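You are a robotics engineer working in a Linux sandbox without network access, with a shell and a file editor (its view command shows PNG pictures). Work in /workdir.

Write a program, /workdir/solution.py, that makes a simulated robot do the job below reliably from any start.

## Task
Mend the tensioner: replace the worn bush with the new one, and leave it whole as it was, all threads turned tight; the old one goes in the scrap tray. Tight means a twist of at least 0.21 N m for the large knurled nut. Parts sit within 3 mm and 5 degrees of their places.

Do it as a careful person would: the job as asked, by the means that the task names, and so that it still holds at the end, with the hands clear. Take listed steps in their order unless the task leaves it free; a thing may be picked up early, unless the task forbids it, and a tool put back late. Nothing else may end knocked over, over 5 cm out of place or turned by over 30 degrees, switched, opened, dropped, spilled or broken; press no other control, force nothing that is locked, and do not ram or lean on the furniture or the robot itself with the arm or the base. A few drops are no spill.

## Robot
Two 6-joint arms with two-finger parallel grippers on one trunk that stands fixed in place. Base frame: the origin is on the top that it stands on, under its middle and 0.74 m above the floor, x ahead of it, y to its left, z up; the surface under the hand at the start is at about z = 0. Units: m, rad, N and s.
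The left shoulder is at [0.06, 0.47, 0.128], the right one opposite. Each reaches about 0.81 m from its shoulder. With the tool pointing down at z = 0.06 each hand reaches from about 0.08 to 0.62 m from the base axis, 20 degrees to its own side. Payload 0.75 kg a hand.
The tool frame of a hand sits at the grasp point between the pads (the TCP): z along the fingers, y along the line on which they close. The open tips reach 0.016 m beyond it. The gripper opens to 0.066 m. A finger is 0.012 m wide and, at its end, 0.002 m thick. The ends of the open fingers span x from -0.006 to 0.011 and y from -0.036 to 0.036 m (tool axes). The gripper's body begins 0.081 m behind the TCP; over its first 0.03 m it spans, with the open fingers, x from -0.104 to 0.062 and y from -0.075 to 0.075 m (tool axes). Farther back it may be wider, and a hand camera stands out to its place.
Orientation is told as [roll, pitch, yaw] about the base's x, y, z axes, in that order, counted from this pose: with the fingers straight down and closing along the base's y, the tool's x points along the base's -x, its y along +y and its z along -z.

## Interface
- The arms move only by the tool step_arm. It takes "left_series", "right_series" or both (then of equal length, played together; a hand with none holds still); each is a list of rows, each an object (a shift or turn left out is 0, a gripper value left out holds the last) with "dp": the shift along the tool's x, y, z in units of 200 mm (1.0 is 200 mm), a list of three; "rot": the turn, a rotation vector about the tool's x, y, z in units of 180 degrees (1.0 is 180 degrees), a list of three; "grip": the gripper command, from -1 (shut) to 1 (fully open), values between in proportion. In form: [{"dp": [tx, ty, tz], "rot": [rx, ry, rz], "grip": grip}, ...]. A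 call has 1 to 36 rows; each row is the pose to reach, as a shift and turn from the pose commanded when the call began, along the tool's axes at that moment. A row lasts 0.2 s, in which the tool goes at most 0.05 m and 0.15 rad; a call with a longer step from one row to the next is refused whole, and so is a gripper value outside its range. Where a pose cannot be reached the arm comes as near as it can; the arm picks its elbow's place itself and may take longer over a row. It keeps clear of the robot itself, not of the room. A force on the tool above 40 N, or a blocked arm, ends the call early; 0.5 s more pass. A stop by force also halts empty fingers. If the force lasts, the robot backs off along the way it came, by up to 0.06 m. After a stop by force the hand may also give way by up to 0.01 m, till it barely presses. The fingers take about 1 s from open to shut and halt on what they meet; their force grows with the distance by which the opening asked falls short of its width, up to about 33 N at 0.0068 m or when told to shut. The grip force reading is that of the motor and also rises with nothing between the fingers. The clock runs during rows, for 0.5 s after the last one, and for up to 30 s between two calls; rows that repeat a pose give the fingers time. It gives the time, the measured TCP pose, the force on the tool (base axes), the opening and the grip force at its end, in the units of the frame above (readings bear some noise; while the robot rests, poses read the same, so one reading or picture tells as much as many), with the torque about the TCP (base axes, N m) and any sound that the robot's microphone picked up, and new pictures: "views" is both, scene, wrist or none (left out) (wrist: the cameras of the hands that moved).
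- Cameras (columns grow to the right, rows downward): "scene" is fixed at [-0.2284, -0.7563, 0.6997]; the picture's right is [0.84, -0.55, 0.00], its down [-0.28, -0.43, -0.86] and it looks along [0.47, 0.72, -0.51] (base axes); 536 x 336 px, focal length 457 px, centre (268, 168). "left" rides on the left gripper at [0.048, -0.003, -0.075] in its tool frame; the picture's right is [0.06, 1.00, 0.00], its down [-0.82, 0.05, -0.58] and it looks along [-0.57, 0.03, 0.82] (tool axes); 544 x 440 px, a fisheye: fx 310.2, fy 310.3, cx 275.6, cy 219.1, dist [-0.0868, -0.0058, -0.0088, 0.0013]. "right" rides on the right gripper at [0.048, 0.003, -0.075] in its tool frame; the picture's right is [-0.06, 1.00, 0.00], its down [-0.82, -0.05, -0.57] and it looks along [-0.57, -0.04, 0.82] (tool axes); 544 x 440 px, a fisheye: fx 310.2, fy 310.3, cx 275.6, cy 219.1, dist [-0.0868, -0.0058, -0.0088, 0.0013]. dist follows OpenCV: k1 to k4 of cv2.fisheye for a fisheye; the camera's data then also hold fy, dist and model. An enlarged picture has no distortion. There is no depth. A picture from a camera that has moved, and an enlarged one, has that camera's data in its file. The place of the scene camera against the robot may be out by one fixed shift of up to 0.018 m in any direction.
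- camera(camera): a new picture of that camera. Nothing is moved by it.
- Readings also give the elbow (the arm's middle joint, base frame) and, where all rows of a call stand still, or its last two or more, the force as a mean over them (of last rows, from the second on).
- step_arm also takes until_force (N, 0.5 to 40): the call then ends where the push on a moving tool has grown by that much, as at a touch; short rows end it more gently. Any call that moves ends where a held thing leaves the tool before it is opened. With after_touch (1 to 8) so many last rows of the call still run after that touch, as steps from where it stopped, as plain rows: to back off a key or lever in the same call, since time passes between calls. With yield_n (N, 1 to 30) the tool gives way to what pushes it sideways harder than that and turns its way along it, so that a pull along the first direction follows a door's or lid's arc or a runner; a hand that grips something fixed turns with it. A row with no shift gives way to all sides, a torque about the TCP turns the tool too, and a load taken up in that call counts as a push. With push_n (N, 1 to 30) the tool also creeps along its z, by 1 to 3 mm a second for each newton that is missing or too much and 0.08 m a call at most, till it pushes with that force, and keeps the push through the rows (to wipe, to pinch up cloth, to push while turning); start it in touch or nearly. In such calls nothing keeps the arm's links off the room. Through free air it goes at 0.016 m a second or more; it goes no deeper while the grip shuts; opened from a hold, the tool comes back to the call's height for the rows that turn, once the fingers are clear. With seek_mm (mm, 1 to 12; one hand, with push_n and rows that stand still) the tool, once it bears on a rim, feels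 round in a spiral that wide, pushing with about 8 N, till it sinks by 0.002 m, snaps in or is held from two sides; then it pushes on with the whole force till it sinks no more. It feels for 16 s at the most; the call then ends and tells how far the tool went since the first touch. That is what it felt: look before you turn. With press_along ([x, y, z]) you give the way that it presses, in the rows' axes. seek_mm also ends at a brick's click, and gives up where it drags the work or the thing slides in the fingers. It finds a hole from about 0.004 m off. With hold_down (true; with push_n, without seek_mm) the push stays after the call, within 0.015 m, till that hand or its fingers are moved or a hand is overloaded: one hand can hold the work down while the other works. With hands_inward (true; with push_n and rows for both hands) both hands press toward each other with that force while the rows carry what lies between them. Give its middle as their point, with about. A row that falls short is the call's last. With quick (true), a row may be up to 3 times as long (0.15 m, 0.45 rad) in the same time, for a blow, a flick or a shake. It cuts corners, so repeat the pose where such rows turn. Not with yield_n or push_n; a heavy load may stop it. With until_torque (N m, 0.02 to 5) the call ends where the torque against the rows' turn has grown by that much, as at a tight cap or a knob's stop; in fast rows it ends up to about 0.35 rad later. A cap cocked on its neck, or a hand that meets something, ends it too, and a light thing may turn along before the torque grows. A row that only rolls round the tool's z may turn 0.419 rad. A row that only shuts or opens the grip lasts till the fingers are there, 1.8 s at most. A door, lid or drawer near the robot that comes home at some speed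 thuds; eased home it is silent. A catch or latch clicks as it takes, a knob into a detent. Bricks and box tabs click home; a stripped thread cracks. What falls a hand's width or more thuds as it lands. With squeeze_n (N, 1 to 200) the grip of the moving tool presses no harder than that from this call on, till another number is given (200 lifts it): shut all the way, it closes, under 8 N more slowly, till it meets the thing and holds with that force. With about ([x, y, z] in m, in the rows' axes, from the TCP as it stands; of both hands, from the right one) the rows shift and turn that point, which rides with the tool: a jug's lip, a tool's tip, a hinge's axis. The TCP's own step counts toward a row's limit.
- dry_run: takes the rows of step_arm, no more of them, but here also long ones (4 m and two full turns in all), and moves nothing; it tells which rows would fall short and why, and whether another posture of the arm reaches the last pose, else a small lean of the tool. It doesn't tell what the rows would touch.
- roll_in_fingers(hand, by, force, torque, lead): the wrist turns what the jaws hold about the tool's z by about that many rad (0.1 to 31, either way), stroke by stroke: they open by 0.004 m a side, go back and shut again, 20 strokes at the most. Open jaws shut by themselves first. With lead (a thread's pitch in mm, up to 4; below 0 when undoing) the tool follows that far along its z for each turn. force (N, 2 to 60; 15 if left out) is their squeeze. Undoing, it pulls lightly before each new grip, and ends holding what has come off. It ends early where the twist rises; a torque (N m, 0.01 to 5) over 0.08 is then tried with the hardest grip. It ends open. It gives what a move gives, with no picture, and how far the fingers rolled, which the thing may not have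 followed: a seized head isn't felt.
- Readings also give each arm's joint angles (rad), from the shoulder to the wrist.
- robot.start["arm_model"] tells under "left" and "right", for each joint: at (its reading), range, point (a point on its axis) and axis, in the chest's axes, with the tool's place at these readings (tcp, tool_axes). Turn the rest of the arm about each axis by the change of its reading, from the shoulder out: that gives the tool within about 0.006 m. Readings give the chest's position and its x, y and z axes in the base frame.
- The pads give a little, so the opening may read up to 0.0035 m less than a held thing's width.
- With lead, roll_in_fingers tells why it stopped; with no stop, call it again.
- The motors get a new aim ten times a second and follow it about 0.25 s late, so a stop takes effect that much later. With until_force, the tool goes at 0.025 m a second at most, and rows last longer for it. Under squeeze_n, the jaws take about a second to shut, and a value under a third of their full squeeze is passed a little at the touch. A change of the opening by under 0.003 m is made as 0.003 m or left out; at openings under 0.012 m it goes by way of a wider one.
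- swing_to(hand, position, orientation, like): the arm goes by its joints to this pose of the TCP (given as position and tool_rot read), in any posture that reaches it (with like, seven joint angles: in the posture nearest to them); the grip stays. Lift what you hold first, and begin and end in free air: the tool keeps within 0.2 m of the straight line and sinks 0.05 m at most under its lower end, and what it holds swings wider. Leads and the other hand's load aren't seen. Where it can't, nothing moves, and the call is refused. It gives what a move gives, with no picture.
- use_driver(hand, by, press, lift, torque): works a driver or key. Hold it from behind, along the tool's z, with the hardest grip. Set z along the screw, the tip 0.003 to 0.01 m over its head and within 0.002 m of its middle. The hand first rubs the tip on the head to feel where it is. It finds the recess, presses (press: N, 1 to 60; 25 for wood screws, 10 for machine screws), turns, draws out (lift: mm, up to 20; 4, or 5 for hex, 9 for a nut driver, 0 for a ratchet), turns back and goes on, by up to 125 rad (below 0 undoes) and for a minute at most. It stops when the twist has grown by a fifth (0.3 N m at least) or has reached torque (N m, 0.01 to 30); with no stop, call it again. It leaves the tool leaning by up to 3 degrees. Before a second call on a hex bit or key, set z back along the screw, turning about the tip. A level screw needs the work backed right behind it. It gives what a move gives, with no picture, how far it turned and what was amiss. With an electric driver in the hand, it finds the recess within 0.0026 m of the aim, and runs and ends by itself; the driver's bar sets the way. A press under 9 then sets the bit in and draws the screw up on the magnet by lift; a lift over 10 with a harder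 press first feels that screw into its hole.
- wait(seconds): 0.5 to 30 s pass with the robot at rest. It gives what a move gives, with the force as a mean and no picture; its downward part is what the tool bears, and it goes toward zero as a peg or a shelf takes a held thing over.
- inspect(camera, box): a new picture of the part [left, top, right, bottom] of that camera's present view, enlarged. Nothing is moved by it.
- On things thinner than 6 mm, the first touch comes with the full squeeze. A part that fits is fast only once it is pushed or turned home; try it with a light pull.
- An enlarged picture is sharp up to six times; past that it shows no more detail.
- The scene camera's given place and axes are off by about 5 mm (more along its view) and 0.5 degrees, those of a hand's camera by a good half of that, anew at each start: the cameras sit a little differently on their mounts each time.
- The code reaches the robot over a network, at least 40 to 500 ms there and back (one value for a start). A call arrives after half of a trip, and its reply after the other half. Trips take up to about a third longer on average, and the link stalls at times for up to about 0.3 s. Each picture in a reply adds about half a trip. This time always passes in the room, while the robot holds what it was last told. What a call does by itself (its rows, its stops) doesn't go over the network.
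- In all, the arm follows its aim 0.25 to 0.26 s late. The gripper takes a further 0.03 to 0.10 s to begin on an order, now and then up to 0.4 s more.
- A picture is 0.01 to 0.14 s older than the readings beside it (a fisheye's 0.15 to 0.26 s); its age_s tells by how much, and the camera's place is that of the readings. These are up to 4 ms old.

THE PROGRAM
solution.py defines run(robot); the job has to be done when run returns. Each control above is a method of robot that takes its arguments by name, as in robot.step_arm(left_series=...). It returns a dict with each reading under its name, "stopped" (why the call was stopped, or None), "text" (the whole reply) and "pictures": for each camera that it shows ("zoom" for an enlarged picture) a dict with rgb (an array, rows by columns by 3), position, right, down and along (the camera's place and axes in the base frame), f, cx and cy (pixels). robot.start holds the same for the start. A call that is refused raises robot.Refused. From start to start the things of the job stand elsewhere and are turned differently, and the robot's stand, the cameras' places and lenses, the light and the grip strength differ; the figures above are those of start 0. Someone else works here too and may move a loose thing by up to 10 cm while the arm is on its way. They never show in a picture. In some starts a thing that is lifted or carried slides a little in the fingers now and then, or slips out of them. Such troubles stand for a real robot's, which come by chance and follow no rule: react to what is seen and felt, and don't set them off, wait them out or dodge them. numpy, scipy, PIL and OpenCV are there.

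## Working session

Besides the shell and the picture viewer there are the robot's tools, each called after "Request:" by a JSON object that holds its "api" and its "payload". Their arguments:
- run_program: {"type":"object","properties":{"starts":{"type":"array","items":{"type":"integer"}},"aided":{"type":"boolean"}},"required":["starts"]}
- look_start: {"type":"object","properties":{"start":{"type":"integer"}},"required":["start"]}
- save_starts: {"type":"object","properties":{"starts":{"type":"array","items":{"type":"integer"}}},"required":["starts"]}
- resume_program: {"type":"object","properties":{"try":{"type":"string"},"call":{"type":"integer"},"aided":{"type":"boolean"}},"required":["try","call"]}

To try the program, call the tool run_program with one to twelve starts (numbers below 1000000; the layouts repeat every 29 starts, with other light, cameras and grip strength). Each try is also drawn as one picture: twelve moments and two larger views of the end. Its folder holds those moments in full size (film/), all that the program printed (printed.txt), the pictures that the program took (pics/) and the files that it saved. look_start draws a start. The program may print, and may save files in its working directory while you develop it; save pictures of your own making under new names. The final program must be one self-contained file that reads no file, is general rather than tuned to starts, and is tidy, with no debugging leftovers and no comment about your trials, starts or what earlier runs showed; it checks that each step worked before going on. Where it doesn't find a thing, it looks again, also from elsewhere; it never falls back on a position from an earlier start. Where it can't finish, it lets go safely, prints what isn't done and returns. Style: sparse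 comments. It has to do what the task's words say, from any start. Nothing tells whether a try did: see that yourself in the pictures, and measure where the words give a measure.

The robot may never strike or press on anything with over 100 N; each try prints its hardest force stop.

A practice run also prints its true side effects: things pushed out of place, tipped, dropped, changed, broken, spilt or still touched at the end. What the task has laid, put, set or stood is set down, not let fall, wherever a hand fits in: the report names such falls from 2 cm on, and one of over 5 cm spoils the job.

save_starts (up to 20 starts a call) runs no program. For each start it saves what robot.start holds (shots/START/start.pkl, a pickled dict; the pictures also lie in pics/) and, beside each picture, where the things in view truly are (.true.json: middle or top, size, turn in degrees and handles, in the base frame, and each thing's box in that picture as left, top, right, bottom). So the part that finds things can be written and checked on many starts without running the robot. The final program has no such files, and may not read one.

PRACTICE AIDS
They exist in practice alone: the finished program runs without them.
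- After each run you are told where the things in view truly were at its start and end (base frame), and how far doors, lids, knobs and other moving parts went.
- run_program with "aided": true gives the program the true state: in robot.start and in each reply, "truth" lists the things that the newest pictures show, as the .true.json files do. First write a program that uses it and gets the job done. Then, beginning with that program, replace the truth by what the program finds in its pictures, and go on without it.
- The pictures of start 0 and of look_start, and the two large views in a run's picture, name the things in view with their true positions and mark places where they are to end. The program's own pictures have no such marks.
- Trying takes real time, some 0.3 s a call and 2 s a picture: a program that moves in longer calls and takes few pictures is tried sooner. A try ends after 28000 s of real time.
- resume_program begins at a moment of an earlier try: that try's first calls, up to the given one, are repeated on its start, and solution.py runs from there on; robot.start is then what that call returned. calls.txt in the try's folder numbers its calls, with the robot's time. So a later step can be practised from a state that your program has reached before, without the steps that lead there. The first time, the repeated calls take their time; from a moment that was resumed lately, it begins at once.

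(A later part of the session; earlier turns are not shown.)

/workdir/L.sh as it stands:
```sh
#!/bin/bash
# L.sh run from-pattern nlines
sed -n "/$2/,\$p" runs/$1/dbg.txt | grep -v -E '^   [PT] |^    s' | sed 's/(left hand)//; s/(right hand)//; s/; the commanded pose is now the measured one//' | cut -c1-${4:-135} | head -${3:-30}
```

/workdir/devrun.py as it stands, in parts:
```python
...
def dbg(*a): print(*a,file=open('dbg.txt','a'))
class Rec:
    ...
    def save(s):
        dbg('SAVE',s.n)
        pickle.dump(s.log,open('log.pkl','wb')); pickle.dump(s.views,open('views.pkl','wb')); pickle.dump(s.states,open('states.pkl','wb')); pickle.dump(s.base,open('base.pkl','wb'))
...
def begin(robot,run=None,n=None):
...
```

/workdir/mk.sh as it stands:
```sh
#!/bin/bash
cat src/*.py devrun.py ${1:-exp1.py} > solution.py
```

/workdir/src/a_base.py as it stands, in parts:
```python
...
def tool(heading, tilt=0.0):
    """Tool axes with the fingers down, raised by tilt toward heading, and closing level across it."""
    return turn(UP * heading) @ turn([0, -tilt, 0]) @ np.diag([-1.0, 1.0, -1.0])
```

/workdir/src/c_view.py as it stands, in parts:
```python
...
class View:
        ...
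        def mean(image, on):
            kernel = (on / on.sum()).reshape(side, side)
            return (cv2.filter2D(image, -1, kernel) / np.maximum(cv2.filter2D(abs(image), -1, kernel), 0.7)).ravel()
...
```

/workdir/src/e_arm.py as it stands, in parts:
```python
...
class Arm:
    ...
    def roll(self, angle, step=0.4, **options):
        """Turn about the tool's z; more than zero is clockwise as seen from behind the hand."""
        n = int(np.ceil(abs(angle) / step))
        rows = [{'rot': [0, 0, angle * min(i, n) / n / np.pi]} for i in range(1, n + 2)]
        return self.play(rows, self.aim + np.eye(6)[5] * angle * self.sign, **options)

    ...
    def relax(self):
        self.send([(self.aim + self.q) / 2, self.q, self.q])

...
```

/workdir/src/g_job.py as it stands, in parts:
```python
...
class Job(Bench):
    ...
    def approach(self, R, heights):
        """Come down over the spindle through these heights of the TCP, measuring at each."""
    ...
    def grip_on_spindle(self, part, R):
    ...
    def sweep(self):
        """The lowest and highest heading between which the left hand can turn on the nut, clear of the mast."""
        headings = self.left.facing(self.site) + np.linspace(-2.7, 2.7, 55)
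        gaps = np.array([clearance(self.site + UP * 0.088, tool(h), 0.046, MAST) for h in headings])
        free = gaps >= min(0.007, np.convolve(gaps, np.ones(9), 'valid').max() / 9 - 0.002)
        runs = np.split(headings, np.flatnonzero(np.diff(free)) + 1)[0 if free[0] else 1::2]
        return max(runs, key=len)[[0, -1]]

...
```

Request:
{"api": "run_program", "payload": {"starts": [2031,2032,2036,2037,2038,2047,2049,2050,2052,2057,2083,2030]}}

```text
start 2031: the program ran to its end; ended at 698 s after 503 calls; force stops 0; side effects: none; picture: runs/045_start2031/film.png
truly, at the start (base frame, m): jockey pulley middle [0.26, 0.09, 0.037], turned -90.0 degrees; new bush middle [0.364, 0.068, 0.017], turned 170.0 degrees; steel end collar middle [0.26, 0.09, 0.065], turned -90.0 degrees; large knurled nut middle [0.26, 0.09, 0.077], turned -90.0 degrees; worn bush middle [0.26, 0.09, 0.043], turned -90.0 degrees; scrap tray top [0.298, -0.141, 0.004], turned -80.0 degrees; scrap tray middle [0.298, -0.141, 0.015], turned -80.0 degrees; leaflet middle [0.569, 0.177, 0.133], turned -95.0 degrees
truly, at the end (base frame, m): jockey pulley middle [0.26, 0.09, 0.037], turned -88.0 degrees; new bush middle [0.26, 0.09, 0.043], turned -106.0 degrees; steel end collar middle [0.26, 0.09, 0.065], turned -89.0 degrees; large knurled nut middle [0.26, 0.09, 0.077], turned -86.0 degrees; worn bush middle [0.299, -0.14, 0.021], turned 122.0 degrees; scrap tray top [0.298, -0.141, 0.004], turned -80.0 degrees; scrap tray middle [0.298, -0.141, 0.015], turned -80.0 degrees; leaflet middle [0.569, 0.177, 0.133], turned -95.0 degrees
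The bush is replaced and the nut is tight.

start 2032: the program ran to its end; ended at 701 s after 556 calls; force stops 0; side effects: none; picture: runs/045_start2032/film.png
truly, at the start (base frame, m): jockey pulley middle [0.26, 0.09, 0.037], turned -90.0 degrees; new bush middle [0.135, -0.063, 0.017], turned 81.0 degrees; steel end collar middle [0.26, 0.09, 0.065], turned -90.0 degrees; large knurled nut middle [0.26, 0.09, 0.077], turned -90.0 degrees; worn bush middle [0.26, 0.09, 0.043], turned -90.0 degrees; scrap tray top [0.278, -0.234, 0.004], turned -118.0 degrees; leaflet middle [0.516, 0.009, 0.133], turned -88.0 degrees; scrap tray middle [0.278, -0.234, 0.015], turned -118.0 degrees
truly, at the end (base frame, m): jockey pulley middle [0.26, 0.09, 0.037], turned -88.0 degrees; new bush middle [0.26, 0.09, 0.043], turned 116.0 degrees; steel end collar middle [0.26, 0.09, 0.065], turned -90.0 degrees; large knurled nut middle [0.26, 0.09, 0.077], turned -85.0 degrees; worn bush middle [0.278, -0.239, 0.021], turned 117.0 degrees; scrap tray top [0.278, -0.234, 0.004], turned -118.0 degrees; scrap tray middle [0.278, -0.234, 0.015], turned -118.0 degrees; leaflet middle [0.516, 0.009, 0.133], turned -88.0 degrees
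The bush is replaced and the nut is tight.

start 2036: the program ran to its end; ended at 734 s after 583 calls; force stops 0; side effects: none; picture: runs/045_start2036/film.png
truly, at the start (base frame, m): jockey pulley middle [0.21, 0.04, 0.037], turned -90.0 degrees; new bush middle [0.152, -0.078, 0.017], turned -100.0 degrees; steel end collar middle [0.21, 0.04, 0.065], turned -90.0 degrees; large knurled nut middle [0.21, 0.04, 0.077], turned -90.0 degrees; worn bush middle [0.21, 0.04, 0.043], turned -90.0 degrees; scrap tray top [0.352, -0.051, 0.004], turned -100.0 degrees; scrap tray middle [0.352, -0.051, 0.015], turned -100.0 degrees; leaflet middle [0.549, 0.035, 0.133], turned -89.0 degrees
truly, at the end (base frame, m): jockey pulley middle [0.21, 0.04, 0.037], turned -88.0 degrees; new bush middle [0.21, 0.04, 0.043], turned -85.0 degrees; steel end collar middle [0.21, 0.039, 0.065], turned -89.0 degrees; large knurled nut middle [0.21, 0.04, 0.077], turned -98.0 degrees; worn bush middle [0.352, -0.056, 0.021], turned 77.0 degrees; scrap tray top [0.352, -0.051, 0.004], turned -100.0 degrees; scrap tray middle [0.352, -0.051, 0.015], turned -100.0 degrees; bronze billet middle [0.61, -0.46, 0.031], turned -90.0 degrees; leaflet middle [0.549, 0.035, 0.133], turned -89.0 degrees
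The bush is replaced and the nut is tight.

start 2037: the program ran to its end; ended at 693 s after 522 calls; force stops 0; side effects: none; picture: runs/045_start2037/film.png
truly, at the start (base frame, m): jockey pulley middle [0.26, 0.09, 0.037], turned -90.0 degrees; new bush middle [0.181, 0.078, 0.017], turned -148.0 degrees; steel end collar middle [0.26, 0.09, 0.065], turned -90.0 degrees; large knurled nut middle [0.26, 0.09, 0.077], turned -90.0 degrees; worn bush middle [0.26, 0.09, 0.043], turned -90.0 degrees; scrap tray top [0.33, -0.186, 0.004], turned -60.0 degrees; scrap tray middle [0.33, -0.186, 0.015], turned -60.0 degrees; leaflet middle [0.577, 0.202, 0.133], turned -76.0 degrees
truly, at the end (base frame, m): jockey pulley middle [0.26, 0.09, 0.037], turned -91.0 degrees; new bush middle [0.26, 0.09, 0.043], turned 167.0 degrees; steel end collar middle [0.26, 0.091, 0.065], turned -67.0 degrees; large knurled nut middle [0.26, 0.09, 0.077], turned -87.0 degrees; worn bush middle [0.331, -0.191, 0.021], turned 82.0 degrees; scrap tray top [0.33, -0.186, 0.004], turned -60.0 degrees; scrap tray middle [0.33, -0.186, 0.015], turned -60.0 degrees; leaflet middle [0.577, 0.202, 0.133], turned -76.0 degrees
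The bush is replaced and the nut is tight.

start 2038: the program ran to its end; ended at 699 s after 560 calls; force stops 0; side effects: none; picture: runs/045_start2038/film.png
truly, at the start (base frame, m): jockey pulley middle [0.26, 0.09, 0.037], turned -90.0 degrees; new bush middle [0.14, 0.011, 0.017], turned 70.0 degrees; steel end collar middle [0.26, 0.09, 0.065], turned -90.0 degrees; large knurled nut middle [0.26, 0.09, 0.077], turned -90.0 degrees; worn bush middle [0.26, 0.09, 0.043], turned -90.0 degrees; scrap tray top [0.274, -0.201, 0.004], turned -120.0 degrees; scrap tray middle [0.274, -0.201, 0.015], turned -120.0 degrees; leaflet middle [0.505, 0.047, 0.133], turned -93.0 degrees
truly, at the end (base frame, m): jockey pulley middle [0.26, 0.09, 0.037], turned -104.0 degrees; new bush middle [0.26, 0.09, 0.043], turned 70.0 degrees; steel end collar middle [0.26, 0.091, 0.065], turned -78.0 degrees; large knurled nut middle [0.26, 0.09, 0.077], turned -104.0 degrees; worn bush middle [0.271, -0.206, 0.021], turned 101.0 degrees; scrap tray top [0.274, -0.201, 0.004], turned -120.0 degrees; scrap tray middle [0.274, -0.201, 0.015], turned -120.0 degrees; leaflet middle [0.505, 0.047, 0.133], turned -93.0 degrees
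The bush is replaced and the nut is tight.

start 2047: the program ran to its end; ended at 750 s after 570 calls; force stops 0; side effects: none; picture: runs/045_start2047/film.png
truly, at the start (base frame, m): jockey pulley middle [0.21, 0.04, 0.037], turned -90.0 degrees; new bush middle [0.193, -0.093, 0.017], turned 25.0 degrees; steel end collar middle [0.21, 0.04, 0.065], turned -90.0 degrees; large knurled nut middle [0.21, 0.04, 0.077], turned -90.0 degrees; worn bush middle [0.21, 0.04, 0.043], turned -90.0 degrees; scrap tray top [0.328, -0.223, 0.004], turned -102.0 degrees; leaflet middle [0.56, 0.002, 0.133], turned -93.0 degrees; scrap tray middle [0.328, -0.223, 0.015], turned -102.0 degrees
truly, at the end (base frame, m): jockey pulley middle [0.21, 0.04, 0.037], turned -92.0 degrees; new bush middle [0.21, 0.04, 0.043], turned 25.0 degrees; steel end collar middle [0.21, 0.041, 0.065], turned -90.0 degrees; large knurled nut middle [0.21, 0.04, 0.077], turned -101.0 degrees; worn bush middle [0.329, -0.224, 0.021], turned 136.0 degrees; scrap tray top [0.328, -0.223, 0.004], turned -102.0 degrees; scrap tray middle [0.328, -0.223, 0.015], turned -102.0 degrees; bronze billet middle [0.61, -0.46, 0.031], turned -90.0 degrees
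The bush is replaced and the nut is tight.

start 2049: the program ran to its end; ended at 695 s after 514 calls; force stops 0; side effects: none; picture: runs/045_start2049/film.png
truly, at the start (base frame, m): jockey pulley middle [0.26, 0.09, 0.037], turned -90.0 degrees; new bush middle [0.341, 0.122, 0.017], turned -171.0 degrees; steel end collar middle [0.26, 0.09, 0.065], turned -90.0 degrees; large knurled nut middle [0.26, 0.09, 0.077], turned -90.0 degrees; worn bush middle [0.26, 0.09, 0.043], turned -90.0 degrees; scrap tray top [0.34, -0.149, 0.004], turned -121.0 degrees; scrap tray middle [0.34, -0.149, 0.015], turned -121.0 degrees; leaflet middle [0.584, 0.048, 0.133], turned -88.0 degrees
truly, at the end (base frame, m): jockey pulley middle [0.26, 0.09, 0.037], turned -93.0 degrees; new bush middle [0.26, 0.09, 0.043], turned 137.0 degrees; steel end collar middle [0.26, 0.09, 0.065], turned -89.0 degrees; large knurled nut middle [0.26, 0.09, 0.077], turned -86.0 degrees; worn bush middle [0.339, -0.154, 0.021], turned 117.0 degrees; scrap tray top [0.34, -0.149, 0.004], turned -121.0 degrees; scrap tray middle [0.34, -0.149, 0.015], turned -121.0 degrees
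The bush is replaced and the nut is tight.

start 2050: the program ran to its end; ended at 737 s after 510 calls; force stops 0; side effects: none; picture: runs/045_start2050/film.png
truly, at the start (base frame, m): jockey pulley middle [0.16, 0.09, 0.037], turned -90.0 degrees; new bush middle [0.275, 0.074, 0.017], turned 26.0 degrees; steel end collar middle [0.16, 0.09, 0.065], turned -90.0 degrees; large knurled nut middle [0.16, 0.09, 0.077], turned -90.0 degrees; worn bush middle [0.16, 0.09, 0.043], turned -90.0 degrees; scrap tray top [0.168, -0.119, 0.004], turned -93.0 degrees; leaflet middle [0.426, 0.081, 0.133], turned -86.0 degrees; scrap tray middle [0.168, -0.119, 0.015], turned -93.0 degrees; axle grease tin middle [0.55, 0.56, 0.035], turned -5.0 degrees
truly, at the end (base frame, m): jockey pulley middle [0.16, 0.09, 0.037], turned -87.0 degrees; new bush middle [0.16, 0.09, 0.043], turned 154.0 degrees; steel end collar middle [0.16, 0.09, 0.065], turned -102.0 degrees; large knurled nut middle [0.16, 0.09, 0.077], turned -104.0 degrees; worn bush middle [0.169, -0.118, 0.021], turned 21.0 degrees; scrap tray top [0.168, -0.119, 0.004], turned -93.0 degrees; leaflet middle [0.426, 0.081, 0.133], turned -86.0 degrees; scrap tray middle [0.168, -0.119, 0.015], turned -93.0 degrees; bronze billet middle [0.56, -0.41, 0.031], turned -90.0 degrees
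The bush is replaced and the nut is tight.

start 2052: the program ran to its end; ended at 788 s after 513 calls; force stops 0; side effects: none; picture: runs/045_start2052/film.png
truly, at the start (base frame, m): jockey pulley middle [0.26, 0.09, 0.037], turned -90.0 degrees; new bush middle [0.159, 0.009, 0.017], turned 75.0 degrees; steel end collar middle [0.26, 0.09, 0.065], turned -90.0 degrees; large knurled nut middle [0.26, 0.09, 0.077], turned -90.0 degrees; worn bush middle [0.26, 0.09, 0.043], turned -90.0 degrees; scrap tray top [0.28, -0.209, 0.004], turned -126.0 degrees; scrap tray middle [0.28, -0.209, 0.015], turned -126.0 degrees; leaflet middle [0.497, 0.194, 0.133], turned -78.0 degrees
truly, at the end (base frame, m): jockey pulley middle [0.26, 0.09, 0.037], turned -85.0 degrees; new bush middle [0.26, 0.09, 0.043], turned 95.0 degrees; steel end collar middle [0.26, 0.09, 0.065], turned -93.0 degrees; large knurled nut middle [0.26, 0.09, 0.077], turned -110.0 degrees; worn bush middle [0.283, -0.209, 0.021], turned 58.0 degrees; scrap tray top [0.28, -0.209, 0.004], turned -126.0 degrees; scrap tray middle [0.28, -0.209, 0.015], turned -126.0 degrees; leaflet middle [0.497, 0.194, 0.133], turned -78.0 degrees
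# 79 the nut slipped out of the fingers
The bush is replaced and the nut is tight.

start 2057: the program ran to its end; ended at 742 s after 518 calls; force stops 0; side effects: none; picture: runs/045_start2057/film.png
truly, at the start (base frame, m): jockey pulley middle [0.26, 0.09, 0.037], turned -90.0 degrees; new bush middle [0.218, -0.039, 0.017], turned -139.0 degrees; steel end collar middle [0.26, 0.09, 0.065], turned -90.0 degrees; large knurled nut middle [0.26, 0.09, 0.077], turned -90.0 degrees; worn bush middle [0.26, 0.09, 0.043], turned -90.0 degrees; scrap tray top [0.365, -0.216, 0.004], turned -112.0 degrees; scrap tray middle [0.365, -0.216, 0.015], turned -112.0 degrees; leaflet middle [0.555, 0.161, 0.133], turned -82.0 degrees
truly, at the end (base frame, m): jockey pulley middle [0.26, 0.09, 0.037], turned -115.0 degrees; new bush middle [0.26, 0.09, 0.043], turned -152.0 degrees; steel end collar middle [0.26, 0.09, 0.065], turned -91.0 degrees; large knurled nut middle [0.26, 0.09, 0.077], turned -103.0 degrees; worn bush middle [0.367, -0.212, 0.021], turned 7.0 degrees; scrap tray top [0.365, -0.216, 0.004], turned -112.0 degrees; scrap tray middle [0.365, -0.216, 0.015], turned -112.0 degrees; leaflet middle [0.555, 0.161, 0.133], turned -82.0 degrees
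The bush is replaced and the nut is tight.

start 2083: the program ran to its end; ended at 866 s after 623 calls; force stops 0; side effects: none; picture: runs/045_start2083/film.png
truly, at the start (base frame, m): jockey pulley middle [0.06, 0.09, 0.037], turned -90.0 degrees; new bush middle [0.13, -0.027, 0.017], turned -111.0 degrees; large knurled nut middle [0.06, 0.09, 0.077], turned -90.0 degrees; worn bush middle [0.06, 0.09, 0.043], turned -90.0 degrees; scrap tray top [0.115, -0.177, 0.004], turned -72.0 degrees; leaflet middle [0.399, 0.038, 0.133], turned -89.0 degrees; axle grease tin middle [0.45, 0.56, 0.035], turned -5.0 degrees; scrap tray middle [0.115, -0.177, 0.015], turned -72.0 degrees; bronze billet middle [0.46, -0.41, 0.031], turned -90.0 degrees
truly, at the end (base frame, m): jockey pulley middle [0.06, 0.09, 0.037], turned -95.0 degrees; new bush middle [0.06, 0.09, 0.043], turned -101.0 degrees; steel end collar middle [0.06, 0.09, 0.065], turned -10.0 degrees; large knurled nut middle [0.06, 0.09, 0.077], turned -19.0 degrees; worn bush middle [0.109, -0.174, 0.021], turned 48.0 degrees; scrap tray top [0.115, -0.177, 0.004], turned -72.0 degrees; bronze billet middle [0.46, -0.41, 0.031], turned -90.0 degrees; scrap tray middle [0.115, -0.177, 0.015], turned -72.0 degrees; leaflet middle [0.399, 0.038, 0.133], turned -89.0 degrees; axle grease tin middle [0.45, 0.56, 0.035], turned -5.0 degrees
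The bush is replaced and the nut is tight.

start 2030: the program ran to its end; ended at 743 s after 531 calls; force stops 0; side effects: none; picture: runs/045_start2030/film.png
truly, at the start (base frame, m): jockey pulley middle [0.16, 0.09, 0.037], turned -90.0 degrees; new bush middle [0.075, 0.152, 0.017], turned -11.0 degrees; steel end collar middle [0.16, 0.09, 0.065], turned -90.0 degrees; large knurled nut middle [0.16, 0.09, 0.077], turned -90.0 degrees; worn bush middle [0.16, 0.09, 0.043], turned -90.0 degrees; scrap tray top [0.139, -0.085, 0.004], turned -115.0 degrees; bronze billet middle [0.56, -0.41, 0.031], turned -90.0 degrees; leaflet middle [0.462, 0.148, 0.133], turned -77.0 degrees
truly, at the end (base frame, m): jockey pulley middle [0.16, 0.09, 0.037], turned -81.0 degrees; new bush middle [0.16, 0.09, 0.043], turned 70.0 degrees; steel end collar middle [0.16, 0.089, 0.065], turned -78.0 degrees; large knurled nut middle [0.16, 0.09, 0.077], turned -110.0 degrees; worn bush middle [0.141, -0.085, 0.021], turned 29.0 degrees; scrap tray top [0.139, -0.085, 0.004], turned -115.0 degrees; leaflet middle [0.462, 0.148, 0.133], turned -77.0 degrees; scrap tray middle [0.139, -0.085, 0.015], turned -115.0 degrees; bronze billet middle [0.56, -0.41, 0.031], turned -90.0 degrees; axle grease tin middle [0.55, 0.56, 0.035], turned -5.0 degrees
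The bush is replaced and the nut is tight.
```

```bash
cd /workdir && for d in runs/045_*; do echo "$d: $(grep -E '^##|STOP|REACH' $d/dbg.txt | grep -v 'torque' | cut -c1-70 | tr '\n' '|')"; done; ./L.sh 045_start2083 'fit_nut' 400 | tail -32
```

```text
runs/045_start2030: ## found new bush [ 16.71 214.59   0.91] 0.0 |## no pick new bush|## twist 0.35|
runs/045_start2031: ## twist 0.38|
runs/045_start2032: ## twist 0.34|
runs/045_start2036: ## twist 0.37|
runs/045_start2037: ## twist 0.39|
runs/045_start2038: ## twist 0.37|
runs/045_start2047: ## found collar [135.84 227.15   3.76] 0.0 |## no pick collar|## twist 0.40|
runs/045_start2049: ## twist 0.40|
runs/045_start2050: ## twist 0.39|
runs/045_start2052: STOP 79 stopped in row 6 (left hand): the held thing left the tool; th|## FAILED 79 the nut slipped out of the fingers|## found nut [203.77 207.19   0.2 ] 0.0 |## twist 0.33|
runs/045_start2057: ## twist 0.35|
runs/045_start2083: ## found collar [227.34 166.32   4.77] 0.0 |## no pick collar|## twist 0.35|
 roll3.00 False l #555 t756 p[49.9 79.6 91.6] w31.0 F[-0.9 -1.9  3.1] T[-0.15  0.21  0.05] lag-5
 roll-3.00 False l #558 t761 p[50.3 80.3 91.7] w48.1 F[ 0.1 -0.8  0.2] T[0.19 0.   0.02] lag5
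 close nut True l #560 t763 p[50.5 81.6 90.4] w30.8 F[-0.1 -2.2  4.2] T[-0.1  -0.04  0.02]
 roll3.00 False l #562 t767 p[50.2 80.3 89.5] w30.6 F[ 0.1 -4.2  6.3] T[ 0.17 -0.2   0.01] lag-1
 roll-3.00 False l #565 t772 p[50.2 80.6 89.5] w47.9 F[ 0.1 -3.1  0.5] T[-0.13  0.    0.02] lag-0
 close nut True l #567 t775 p[51.5 82.7 90.2] w31.0 F[  0.3 -11.6  -0.1] T[0.35 0.19 0.01]
 roll2.34 False l #569 t778 p[51.  79.2 89.5] w31.0 F[-0.1 -3.6 -0.6] T[-0.36  0.26  0.12] lag-13
 roll-2.33 False l #572 t782 p[51.5 78.7 89.6] w48.1 F[-0.1 -4.   1.9] T[0.22 0.05 0.03] lag4
 close nut True l #576 t787 p[50.8 81.8 89.2] w31.0 F[1.1 5.9 1. ] T[-0.26  0.05 -0.07]
 roll3.00 False l #578 t798 p[50.3 80.  88.1] w31.0 F[ 0.  -4.3  6.8] T[0.25 0.05 0.05] lag-11
 roll-2.99 False l #581 t803 p[50.7 80.8 88.3] w48.1 F[ 0.4 -1.1  0. ] T[ 0.21 -0.04 -0.02] lag10
 close nut True l #583 t806 p[51.2 82.7 88.5] w30.8 F[  0.4 -12.7  -0.2] T[ 0.22 -0.06  0.02]
STOP 585 stopped in row 27 : the torque grew by the amount asked
 roll3.00 stopped in row 27 : the torque grew by the amount asked l #585 t816 p[50.5 80.6 88. ] w31.0 F[-0.6  2.2  1.8] T[-0.05 -0.11 -
 roll-2.52 False l #588 t820 p[50.8 78.4 89.1] w47.9 F[-0.1 -3.6 -3.1] T[ 0.   -0.02  0.02] lag-24
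 close nut True l #592 t825 p[52.  84.2 88.3] w31.2 F[ 0.8 -1.7  1.4] T[ 0.18  0.3  -0.03]
 roll0.04 False l #594 t827 p[52.1 84.  88.3] w31.0 F[-1.1 -4.3  0.5] T[-0.02 -0.27  0.23] lag-26
 roll0.04 False l #595 t829 p[52.1 84.  88.3] w31.0 F[-0.2 -7.   1.2] T[0.22 0.07 0.38] lag-45
 roll0.04 False l #596 t830 p[52.3 84.4 88.1] w31.0 F[-1.  -4.3  4.3] T[ 0.11 -0.06  0.35] lag-38
 roll0.04 False l #597 t831 p[52.4 84.3 88.1] w31.2 F[-0.5 -5.5  4.5] T[ 0.14 -0.02  0.32] lag-34
 roll0.04 False l #598 t832 p[53.  84.4 88. ] w31.2 F[-0.4 -1.8  1.3] T[-0.1   0.02  0.27] lag-36
 roll0.04 False l #599 t834 p[53.4 84.4 88. ] w31.0 F[-0.1 -2.8  2.9] T[ 0.08 -0.01  0.28] lag-38
 roll0.04 False l #600 t835 p[53.7 84.5 87.9] w31.0 F[-1.2 -1.3  0.6] T[-0.12  0.07  0.32] lag-34
 roll0.04 False l #601 t836 p[54.1 84.5 87.9] w31.0 F[ 1.2 -4.1  2.9] T[0.19 0.01 0.35] lag-44
## twist 0.35
 goto True [-0.09 -0.55  3.63] l #604 t840 p[ 51.9  83.9 109.9] w47.9 F[-0.2 -0.4 -6.3] T[-0.23 -0.05 -0.02]
  feel 84 -> 83.4
 goto True [-1.94 -0.1  -0.85] l #613 t850 p[ 50.   84.3 104.8] w21.9 F[ 0.1 -4.7 -3.3] T[ 0.17 -0.05 -0.01]
  feel 50 -> 49.7
 gauge nut 69.7
===== end 623 865.5
SAVE 623
```

```bash
cd /workdir; cp -r src src_ctx8; python3 - <<'E'
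import pickle
for r in ('045_start2052','045_start2083','045_start2032'):
    print(r,sorted(pickle.load(open('runs/%s/states.pkl'%r,'rb'))))
E
cat > exp1.py <<'E'
import traceback
def loop(J,sign,n):
    A=J.left; q0=A.q[5]; out=[]
    for i in range(n):
        A.roll(sign*0.008,0.02); out.append('%.0f:%.2f'%((A.q[5]-q0)*1e3,A.torque[2]))
    dbg('## loop',sign,' '.join(out))
def run(robot):
  J=begin(robot,RUN,N)
  try:
    A=J.left; R=tool(np.mean(J.sweep()))
    J.approach(R,(0.15,0.112))
    loop(J,-1,8); loop(J,1,8)
    J.grip_on_spindle(J.nut,R)
    loop(J,1,4); loop(J,-1,50)
  except Exception as e: dbg(traceback.format_exc()); print(repr(e))
  finally: RB.save()
RUN,N='045_start2052',513
E
./mk.sh
```

```text
045_start2052 [0, 12, 79, 87, 125, 205, 239, 324, 376, 512]
045_start2083 [0, 12, 140, 175, 255, 290, 379, 444, 622]
045_start2032 [0, 13, 89, 126, 207, 241, 336, 387, 555]
```

```bash
cd /workdir && sed -i "s/RUN,N='045_start2052',513/RUN,N='045_start2052',512/" exp1.py && ./mk.sh && tail -3 runs/045_start2052/calls.txt
```

```text
511 780.8 s step_arm
512 782.6 s step_arm
513 787.4 s step_arm
```

Request:
{"api": "resume_program", "payload": {"try": "045_start2052", "call": 512}}

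```text
start 2052: the program ran to its end; ended at 881 s after 78 calls; force stops 0; side effects: jockey nut is still touched; picture: runs/046_start2052/film.png
truly, at the start (base frame, m): jockey pulley middle [0.26, 0.09, 0.037], turned -90.0 degrees; new bush middle [0.159, 0.009, 0.017], turned 75.0 degrees; steel end collar middle [0.26, 0.09, 0.065], turned -90.0 degrees; large knurled nut middle [0.26, 0.09, 0.077], turned -90.0 degrees; worn bush middle [0.26, 0.09, 0.043], turned -90.0 degrees; scrap tray top [0.28, -0.209, 0.004], turned -126.0 degrees; scrap tray middle [0.28, -0.209, 0.015], turned -126.0 degrees; leaflet middle [0.497, 0.194, 0.133], turned -78.0 degrees
truly, at the end (base frame, m): jockey pulley middle [0.26, 0.09, 0.037], turned -85.0 degrees; new bush middle [0.26, 0.09, 0.043], turned 95.0 degrees; steel end collar middle [0.26, 0.09, 0.065], turned -89.0 degrees; large knurled nut middle [0.26, 0.09, 0.077], turned -91.0 degrees; worn bush middle [0.283, -0.209, 0.021], turned 58.0 degrees; scrap tray top [0.28, -0.209, 0.004], turned -126.0 degrees; leaflet middle [0.497, 0.194, 0.133], turned -78.0 degrees; scrap tray middle [0.28, -0.209, 0.015], turned -126.0 degrees
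```

```bash
cd /workdir && ls runs | tail -3 && grep '##' runs/046_start2052/dbg.txt; grep -A14 'STOP.*torque' runs/045_start2052/dbg.txt | cut -c1-130
```

```text
045_start2057
045_start2083
046_start2052
## loop -1 0:0.01 12:0.03 21:-0.03 30:-0.03 38:-0.01 51:0.03 53:-0.01 63:0.05
## loop 1 0:0.01 -9:0.03 -16:-0.02 -28:-0.04 -28:0.04 -44:0.00 -44:-0.01 -56:0.07
## loop 1 0:0.09 0:0.06 -0:0.16 -2:0.19
## loop -1 -3:0.12 -3:0.11 -5:-0.02 -5:-0.08 -3:-0.14 -2:-0.21 -0:-0.18 4:-0.27 9:-0.25 17:-0.28 24:-0.25 33:-0.26 38:-0.25 51:-0.23 58:-0.25 72:-0.21 82:-0.20 96:-0.19 101:-0.16 107:-0.19 115:-0.20 124:-0.18 133:-0.15 147:-0.09 158:-0.14 160:-0.09 172:-0.13 185:-0.12 186:-0.09 201:-0.09 208:-0.11 215:-0.10 227:-0.02 234:-0.09 243:-0.04 250:-0.09 262:-0.02 272:-0.07 272:-0.09 283:-0.09 297:-0.03 298:-0.08 307:-0.10 318:-0.04 318:-0.07 332:0.01 342:-0.08 342:-0.05 356:-0.05 358:-0.07
STOP 476 stopped in row 26 (left hand): the torque grew by the amount asked; the commanded pose is now the measured one
 roll3.40 stopped in row 26 (left hand): the torque grew by the amount asked; the commanded pose is now the measured one l #476 t7
 roll-2.51 False l #479 t739 p[259.9  87.1  88.3] w47.9 F[ 1.9 -3.3 -2.7] T[-0.21 -0.07 -0.02] lag-21
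 close nut True l #482 t743 p[259.1  90.8  88.6] w31.1 F[-0.9  2.8  2.7] T[-0.24 -0.26 -0.02]
    s-1 f0 [0. 0. 0.] foot70.0 [-1.9  1.5  5.7] -0.01
 roll0.04 False l #484 t745 p[259.1  90.8  88.6] w31.1 F[-0.3 -2.4  6.4] T[ 0.06 -0.13  0.3 ] lag-36
 roll0.04 False l #485 t747 p[259.4  91.1  88.5] w31.1 F[-0.6 -2.3  6.3] T[ 0.01 -0.09  0.3 ] lag-37
 roll0.04 False l #486 t748 p[259.4  91.5  88.4] w31.1 F[-0.2 -1.3  6. ] T[ 0.02 -0.08  0.26] lag-25
 roll0.04 False l #487 t750 p[259.4  91.5  88.5] w30.9 F[-1.8  0.9  5.6] T[-0.13 -0.09  0.26] lag-30
 roll0.04 False l #488 t751 p[259.8  91.8  88.4] w30.9 F[-1.2  1.8  5.5] T[-0.12 -0.14  0.25] lag-33
 roll0.04 False l #489 t752 p[259.9  91.8  88.1] w30.9 F[-2.   1.7  4.8] T[-0.1  -0.16  0.25] lag-32
 roll0.04 False l #490 t754 p[260.   91.7  87.9] w30.9 F[-2.2  3.7  4.9] T[-0.16 -0.15  0.33] lag-37
 roll0.04 False l #491 t755 p[259.8  91.6  87.9] w30.9 F[-1.7 -0.8  5. ] T[-0.08 -0.09  0.36] lag-44
## twist 0.33
    s-3 f-0 [ 0.68 -1.34 -2.66]  [ 0.5 -0.8  3.1] -0.01
```

```bash
cd /workdir && cat > exp1.py <<'E'
import traceback
Q0=[0]
def loop(J,sign,n,d=0.016):
    A=J.left; out=[]
    for i in range(n):
        A.roll(sign*d,0.02); out.append('%.0f:%.2f'%((A.q[5]-Q0[0])*1e3,A.torque[2]))
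    dbg('## loop',sign,' '.join(out))
def until(J,sign,t,angle=0.34):
    A=J.left; r=A.roll(sign*angle,0.01,until_torque=t); dbg('## until',t,bool(r),'%.0f'%((A.q[5]-Q0[0])*1e3),A.torque[2])
    return r
def run(robot):
  J=begin(robot,RUN,N)
  try:
    A=J.left; R=tool(np.mean(J.sweep()))
    J.approach(R,(0.15,0.112))
    J.grip_on_spindle(J.nut,R); Q0[0]=A.q[5]
    loop(J,-1,34); loop(J,1,50); loop(J,-1,36)
    for t in (0.05,0.1,0.15,0.2,0.23,0.26,0.3):
        until(J,1,t) or until(J,1,t)
        A.relax()
    loop(J,-1,36)
  except Exception as e: dbg(traceback.format_exc()); print(repr(e))
  finally: RB.save()
RUN,N='045_start2052',512
E
./mk.sh
```

```text
(no output)
```

Request:
{"api": "resume_program", "payload": {"try": "045_start2052", "call": 512}}

```text
start 2052: the program ran to its end; ended at 1032 s after 179 calls; force stops 0; side effects: jockey nut is still touched; picture: runs/047_start2052/film.png
truly, at the start (base frame, m): jockey pulley middle [0.26, 0.09, 0.037], turned -90.0 degrees; new bush middle [0.159, 0.009, 0.017], turned 75.0 degrees; steel end collar middle [0.26, 0.09, 0.065], turned -90.0 degrees; large knurled nut middle [0.26, 0.09, 0.077], turned -90.0 degrees; worn bush middle [0.26, 0.09, 0.043], turned -90.0 degrees; scrap tray top [0.28, -0.209, 0.004], turned -126.0 degrees; scrap tray middle [0.28, -0.209, 0.015], turned -126.0 degrees; leaflet middle [0.497, 0.194, 0.133], turned -78.0 degrees
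truly, at the end (base frame, m): jockey pulley middle [0.26, 0.09, 0.037], turned -85.0 degrees; new bush middle [0.26, 0.09, 0.043], turned 95.0 degrees; steel end collar middle [0.26, 0.09, 0.065], turned -92.0 degrees; large knurled nut middle [0.26, 0.09, 0.077], turned -77.0 degrees; worn bush middle [0.283, -0.209, 0.021], turned 58.0 degrees; scrap tray top [0.28, -0.209, 0.004], turned -126.0 degrees; leaflet middle [0.497, 0.194, 0.133], turned -78.0 degrees; scrap tray middle [0.28, -0.209, 0.015], turned -126.0 degrees
```

```bash
cd /workdir && grep '##' runs/047_start2052/dbg.txt; sed -i "s/RUN,N='045_start2052',512/RUN,N='045_start2052',12/; s/loop(J,-1,34); loop(J,1,50); loop(J,-1,36)/loop(J,-1,40); return/" exp1.py && ./mk.sh
```

```text
## loop -1 0:-0.10 2:-0.20 7:-0.29 33:-0.25 49:-0.30 57:-0.37 71:-0.34 97:-0.30 122:-0.23 139:-0.18 151:-0.20 177:-0.11 188:-0.17 213:-0.04 219:-0.12 245:-0.06 258:-0.08 278:-0.02 293:-0.09 307:-0.06 335:0.02 342:-0.03 361:-0.02 370:-0.08 400:0.01 403:-0.09 428:0.00 443:-0.08 461:0.01 476:-0.07 494:-0.01 506:-0.01 515:-0.08 541:-0.04
## loop 1 532:0.05 520:0.07 507:0.06 492:0.03 482:0.07 462:0.09 432:-0.01 432:0.11 412:0.07 400:0.07 380:0.07 363:0.05 351:0.08 324:0.06 321:0.10 300:0.07 283:0.03 272:0.07 253:0.02 244:0.09 227:0.14 209:0.06 195:0.16 179:0.12 171:0.21 148:0.13 137:0.18 125:0.27 116:0.26 103:0.32 92:0.35 75:0.35 67:0.35 44:0.33 31:0.36 12:0.36 -10:0.34 -32:0.17 -48:0.28 -57:0.31 -73:0.28 -89:0.30 -109:0.26 -123:0.29 -134:0.31 -155:0.32 -164:0.33 -183:0.36 -194:0.38 -209:0.40
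## loop -1 -212:0.29 -213:0.09 -214:-0.04 -210:-0.15 -208:-0.24 -191:-0.24 -183:-0.35 -170:-0.39 -155:-0.37 -142:-0.37 -127:-0.40 -110:-0.41 -102:-0.43 -77:-0.37 -55:-0.35 -24:-0.18 -9:-0.21 7:-0.19 26:-0.16 45:-0.08 58:-0.16 87:-0.05 106:-0.01 115:-0.07 136:-0.04 155:-0.02 169:-0.03 183:-0.03 199:-0.02 213:-0.11 235:-0.04 244:-0.09 270:-0.03 272:-0.12 297:-0.03 312:-0.07
## until 0.05 True 94 0.01
## until 0.1 True 7 -0.09
## until 0.15 True -34 -0.03
## until 0.2 True -103 -0.01
## until 0.23 True -154 -0.03
## until 0.26 True -187 0.02
## until 0.3 True -222 -0.03
## loop -1 -220:-0.17 -219:-0.25 -208:-0.30 -182:-0.22 -168:-0.20 -143:-0.14 -124:-0.11 -105:-0.11 -91:-0.11 -70:-0.13 -56:-0.05 -41:-0.08 -21:-0.08 -4:-0.05 13:-0.03 29:-0.03 40:-0.08 57:-0.08 75:-0.02 94:-0.08 103:-0.08 124:-0.04 141:-0.01 158:-0.03 167:-0.08 185:-0.05 204:-0.08 221:-0.06 237:-0.03 249:-0.07 272:-0.05 284:-0.06 303:-0.04 314:-0.06 336:-0.04 347:-0.07
```

Request:
{"api": "resume_program", "payload": {"try": "045_start2052", "call": 12}}

```text
start 2052: the program ran to its end; ended at 84 s after 49 calls; force stops 0; side effects: jockey nut is still touched; picture: runs/048_start2052/film.png
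truly, at the start (base frame, m): jockey pulley middle [0.26, 0.09, 0.037], turned -90.0 degrees; new bush middle [0.159, 0.009, 0.017], turned 75.0 degrees; steel end collar middle [0.26, 0.09, 0.065], turned -90.0 degrees; large knurled nut middle [0.26, 0.09, 0.077], turned -90.0 degrees; worn bush middle [0.26, 0.09, 0.043], turned -90.0 degrees; scrap tray top [0.28, -0.209, 0.004], turned -126.0 degrees; scrap tray middle [0.28, -0.209, 0.015], turned -126.0 degrees; leaflet middle [0.497, 0.194, 0.133], turned -78.0 degrees
truly, at the end (base frame, m): jockey pulley middle [0.26, 0.09, 0.037], turned -90.0 degrees; new bush middle [0.159, 0.009, 0.017], turned 75.0 degrees; steel end collar middle [0.26, 0.09, 0.065], turned -90.0 degrees; large knurled nut middle [0.26, 0.09, 0.077], turned -54.0 degrees; worn bush middle [0.26, 0.09, 0.043], turned -90.0 degrees; scrap tray top [0.28, -0.209, 0.004], turned -126.0 degrees; leaflet middle [0.497, 0.194, 0.133], turned -78.0 degrees; scrap tray middle [0.28, -0.209, 0.015], turned -126.0 degrees
```

```bash
cd /workdir && grep '##' runs/048_start2052/dbg.txt
```

```text
## loop -1 0:-0.16 24:-0.09 42:-0.04 51:-0.03 70:-0.10 87:-0.02 105:-0.04 117:-0.05 136:-0.08 159:-0.03 168:-0.09 189:-0.06 201:-0.02 218:-0.06 236:-0.03 244:-0.08 263:-0.07 286:-0.06 295:-0.10 308:-0.07 330:-0.05 339:-0.10 357:-0.06 380:-0.01 389:-0.06 407:-0.07 428:-0.01 440:-0.08 457:-0.02 468:-0.08 496:-0.02 509:-0.05 518:-0.09 539:-0.11 553:-0.03 571:-0.04 583:-0.05 604:-0.09 616:-0.05 630:-0.11
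```

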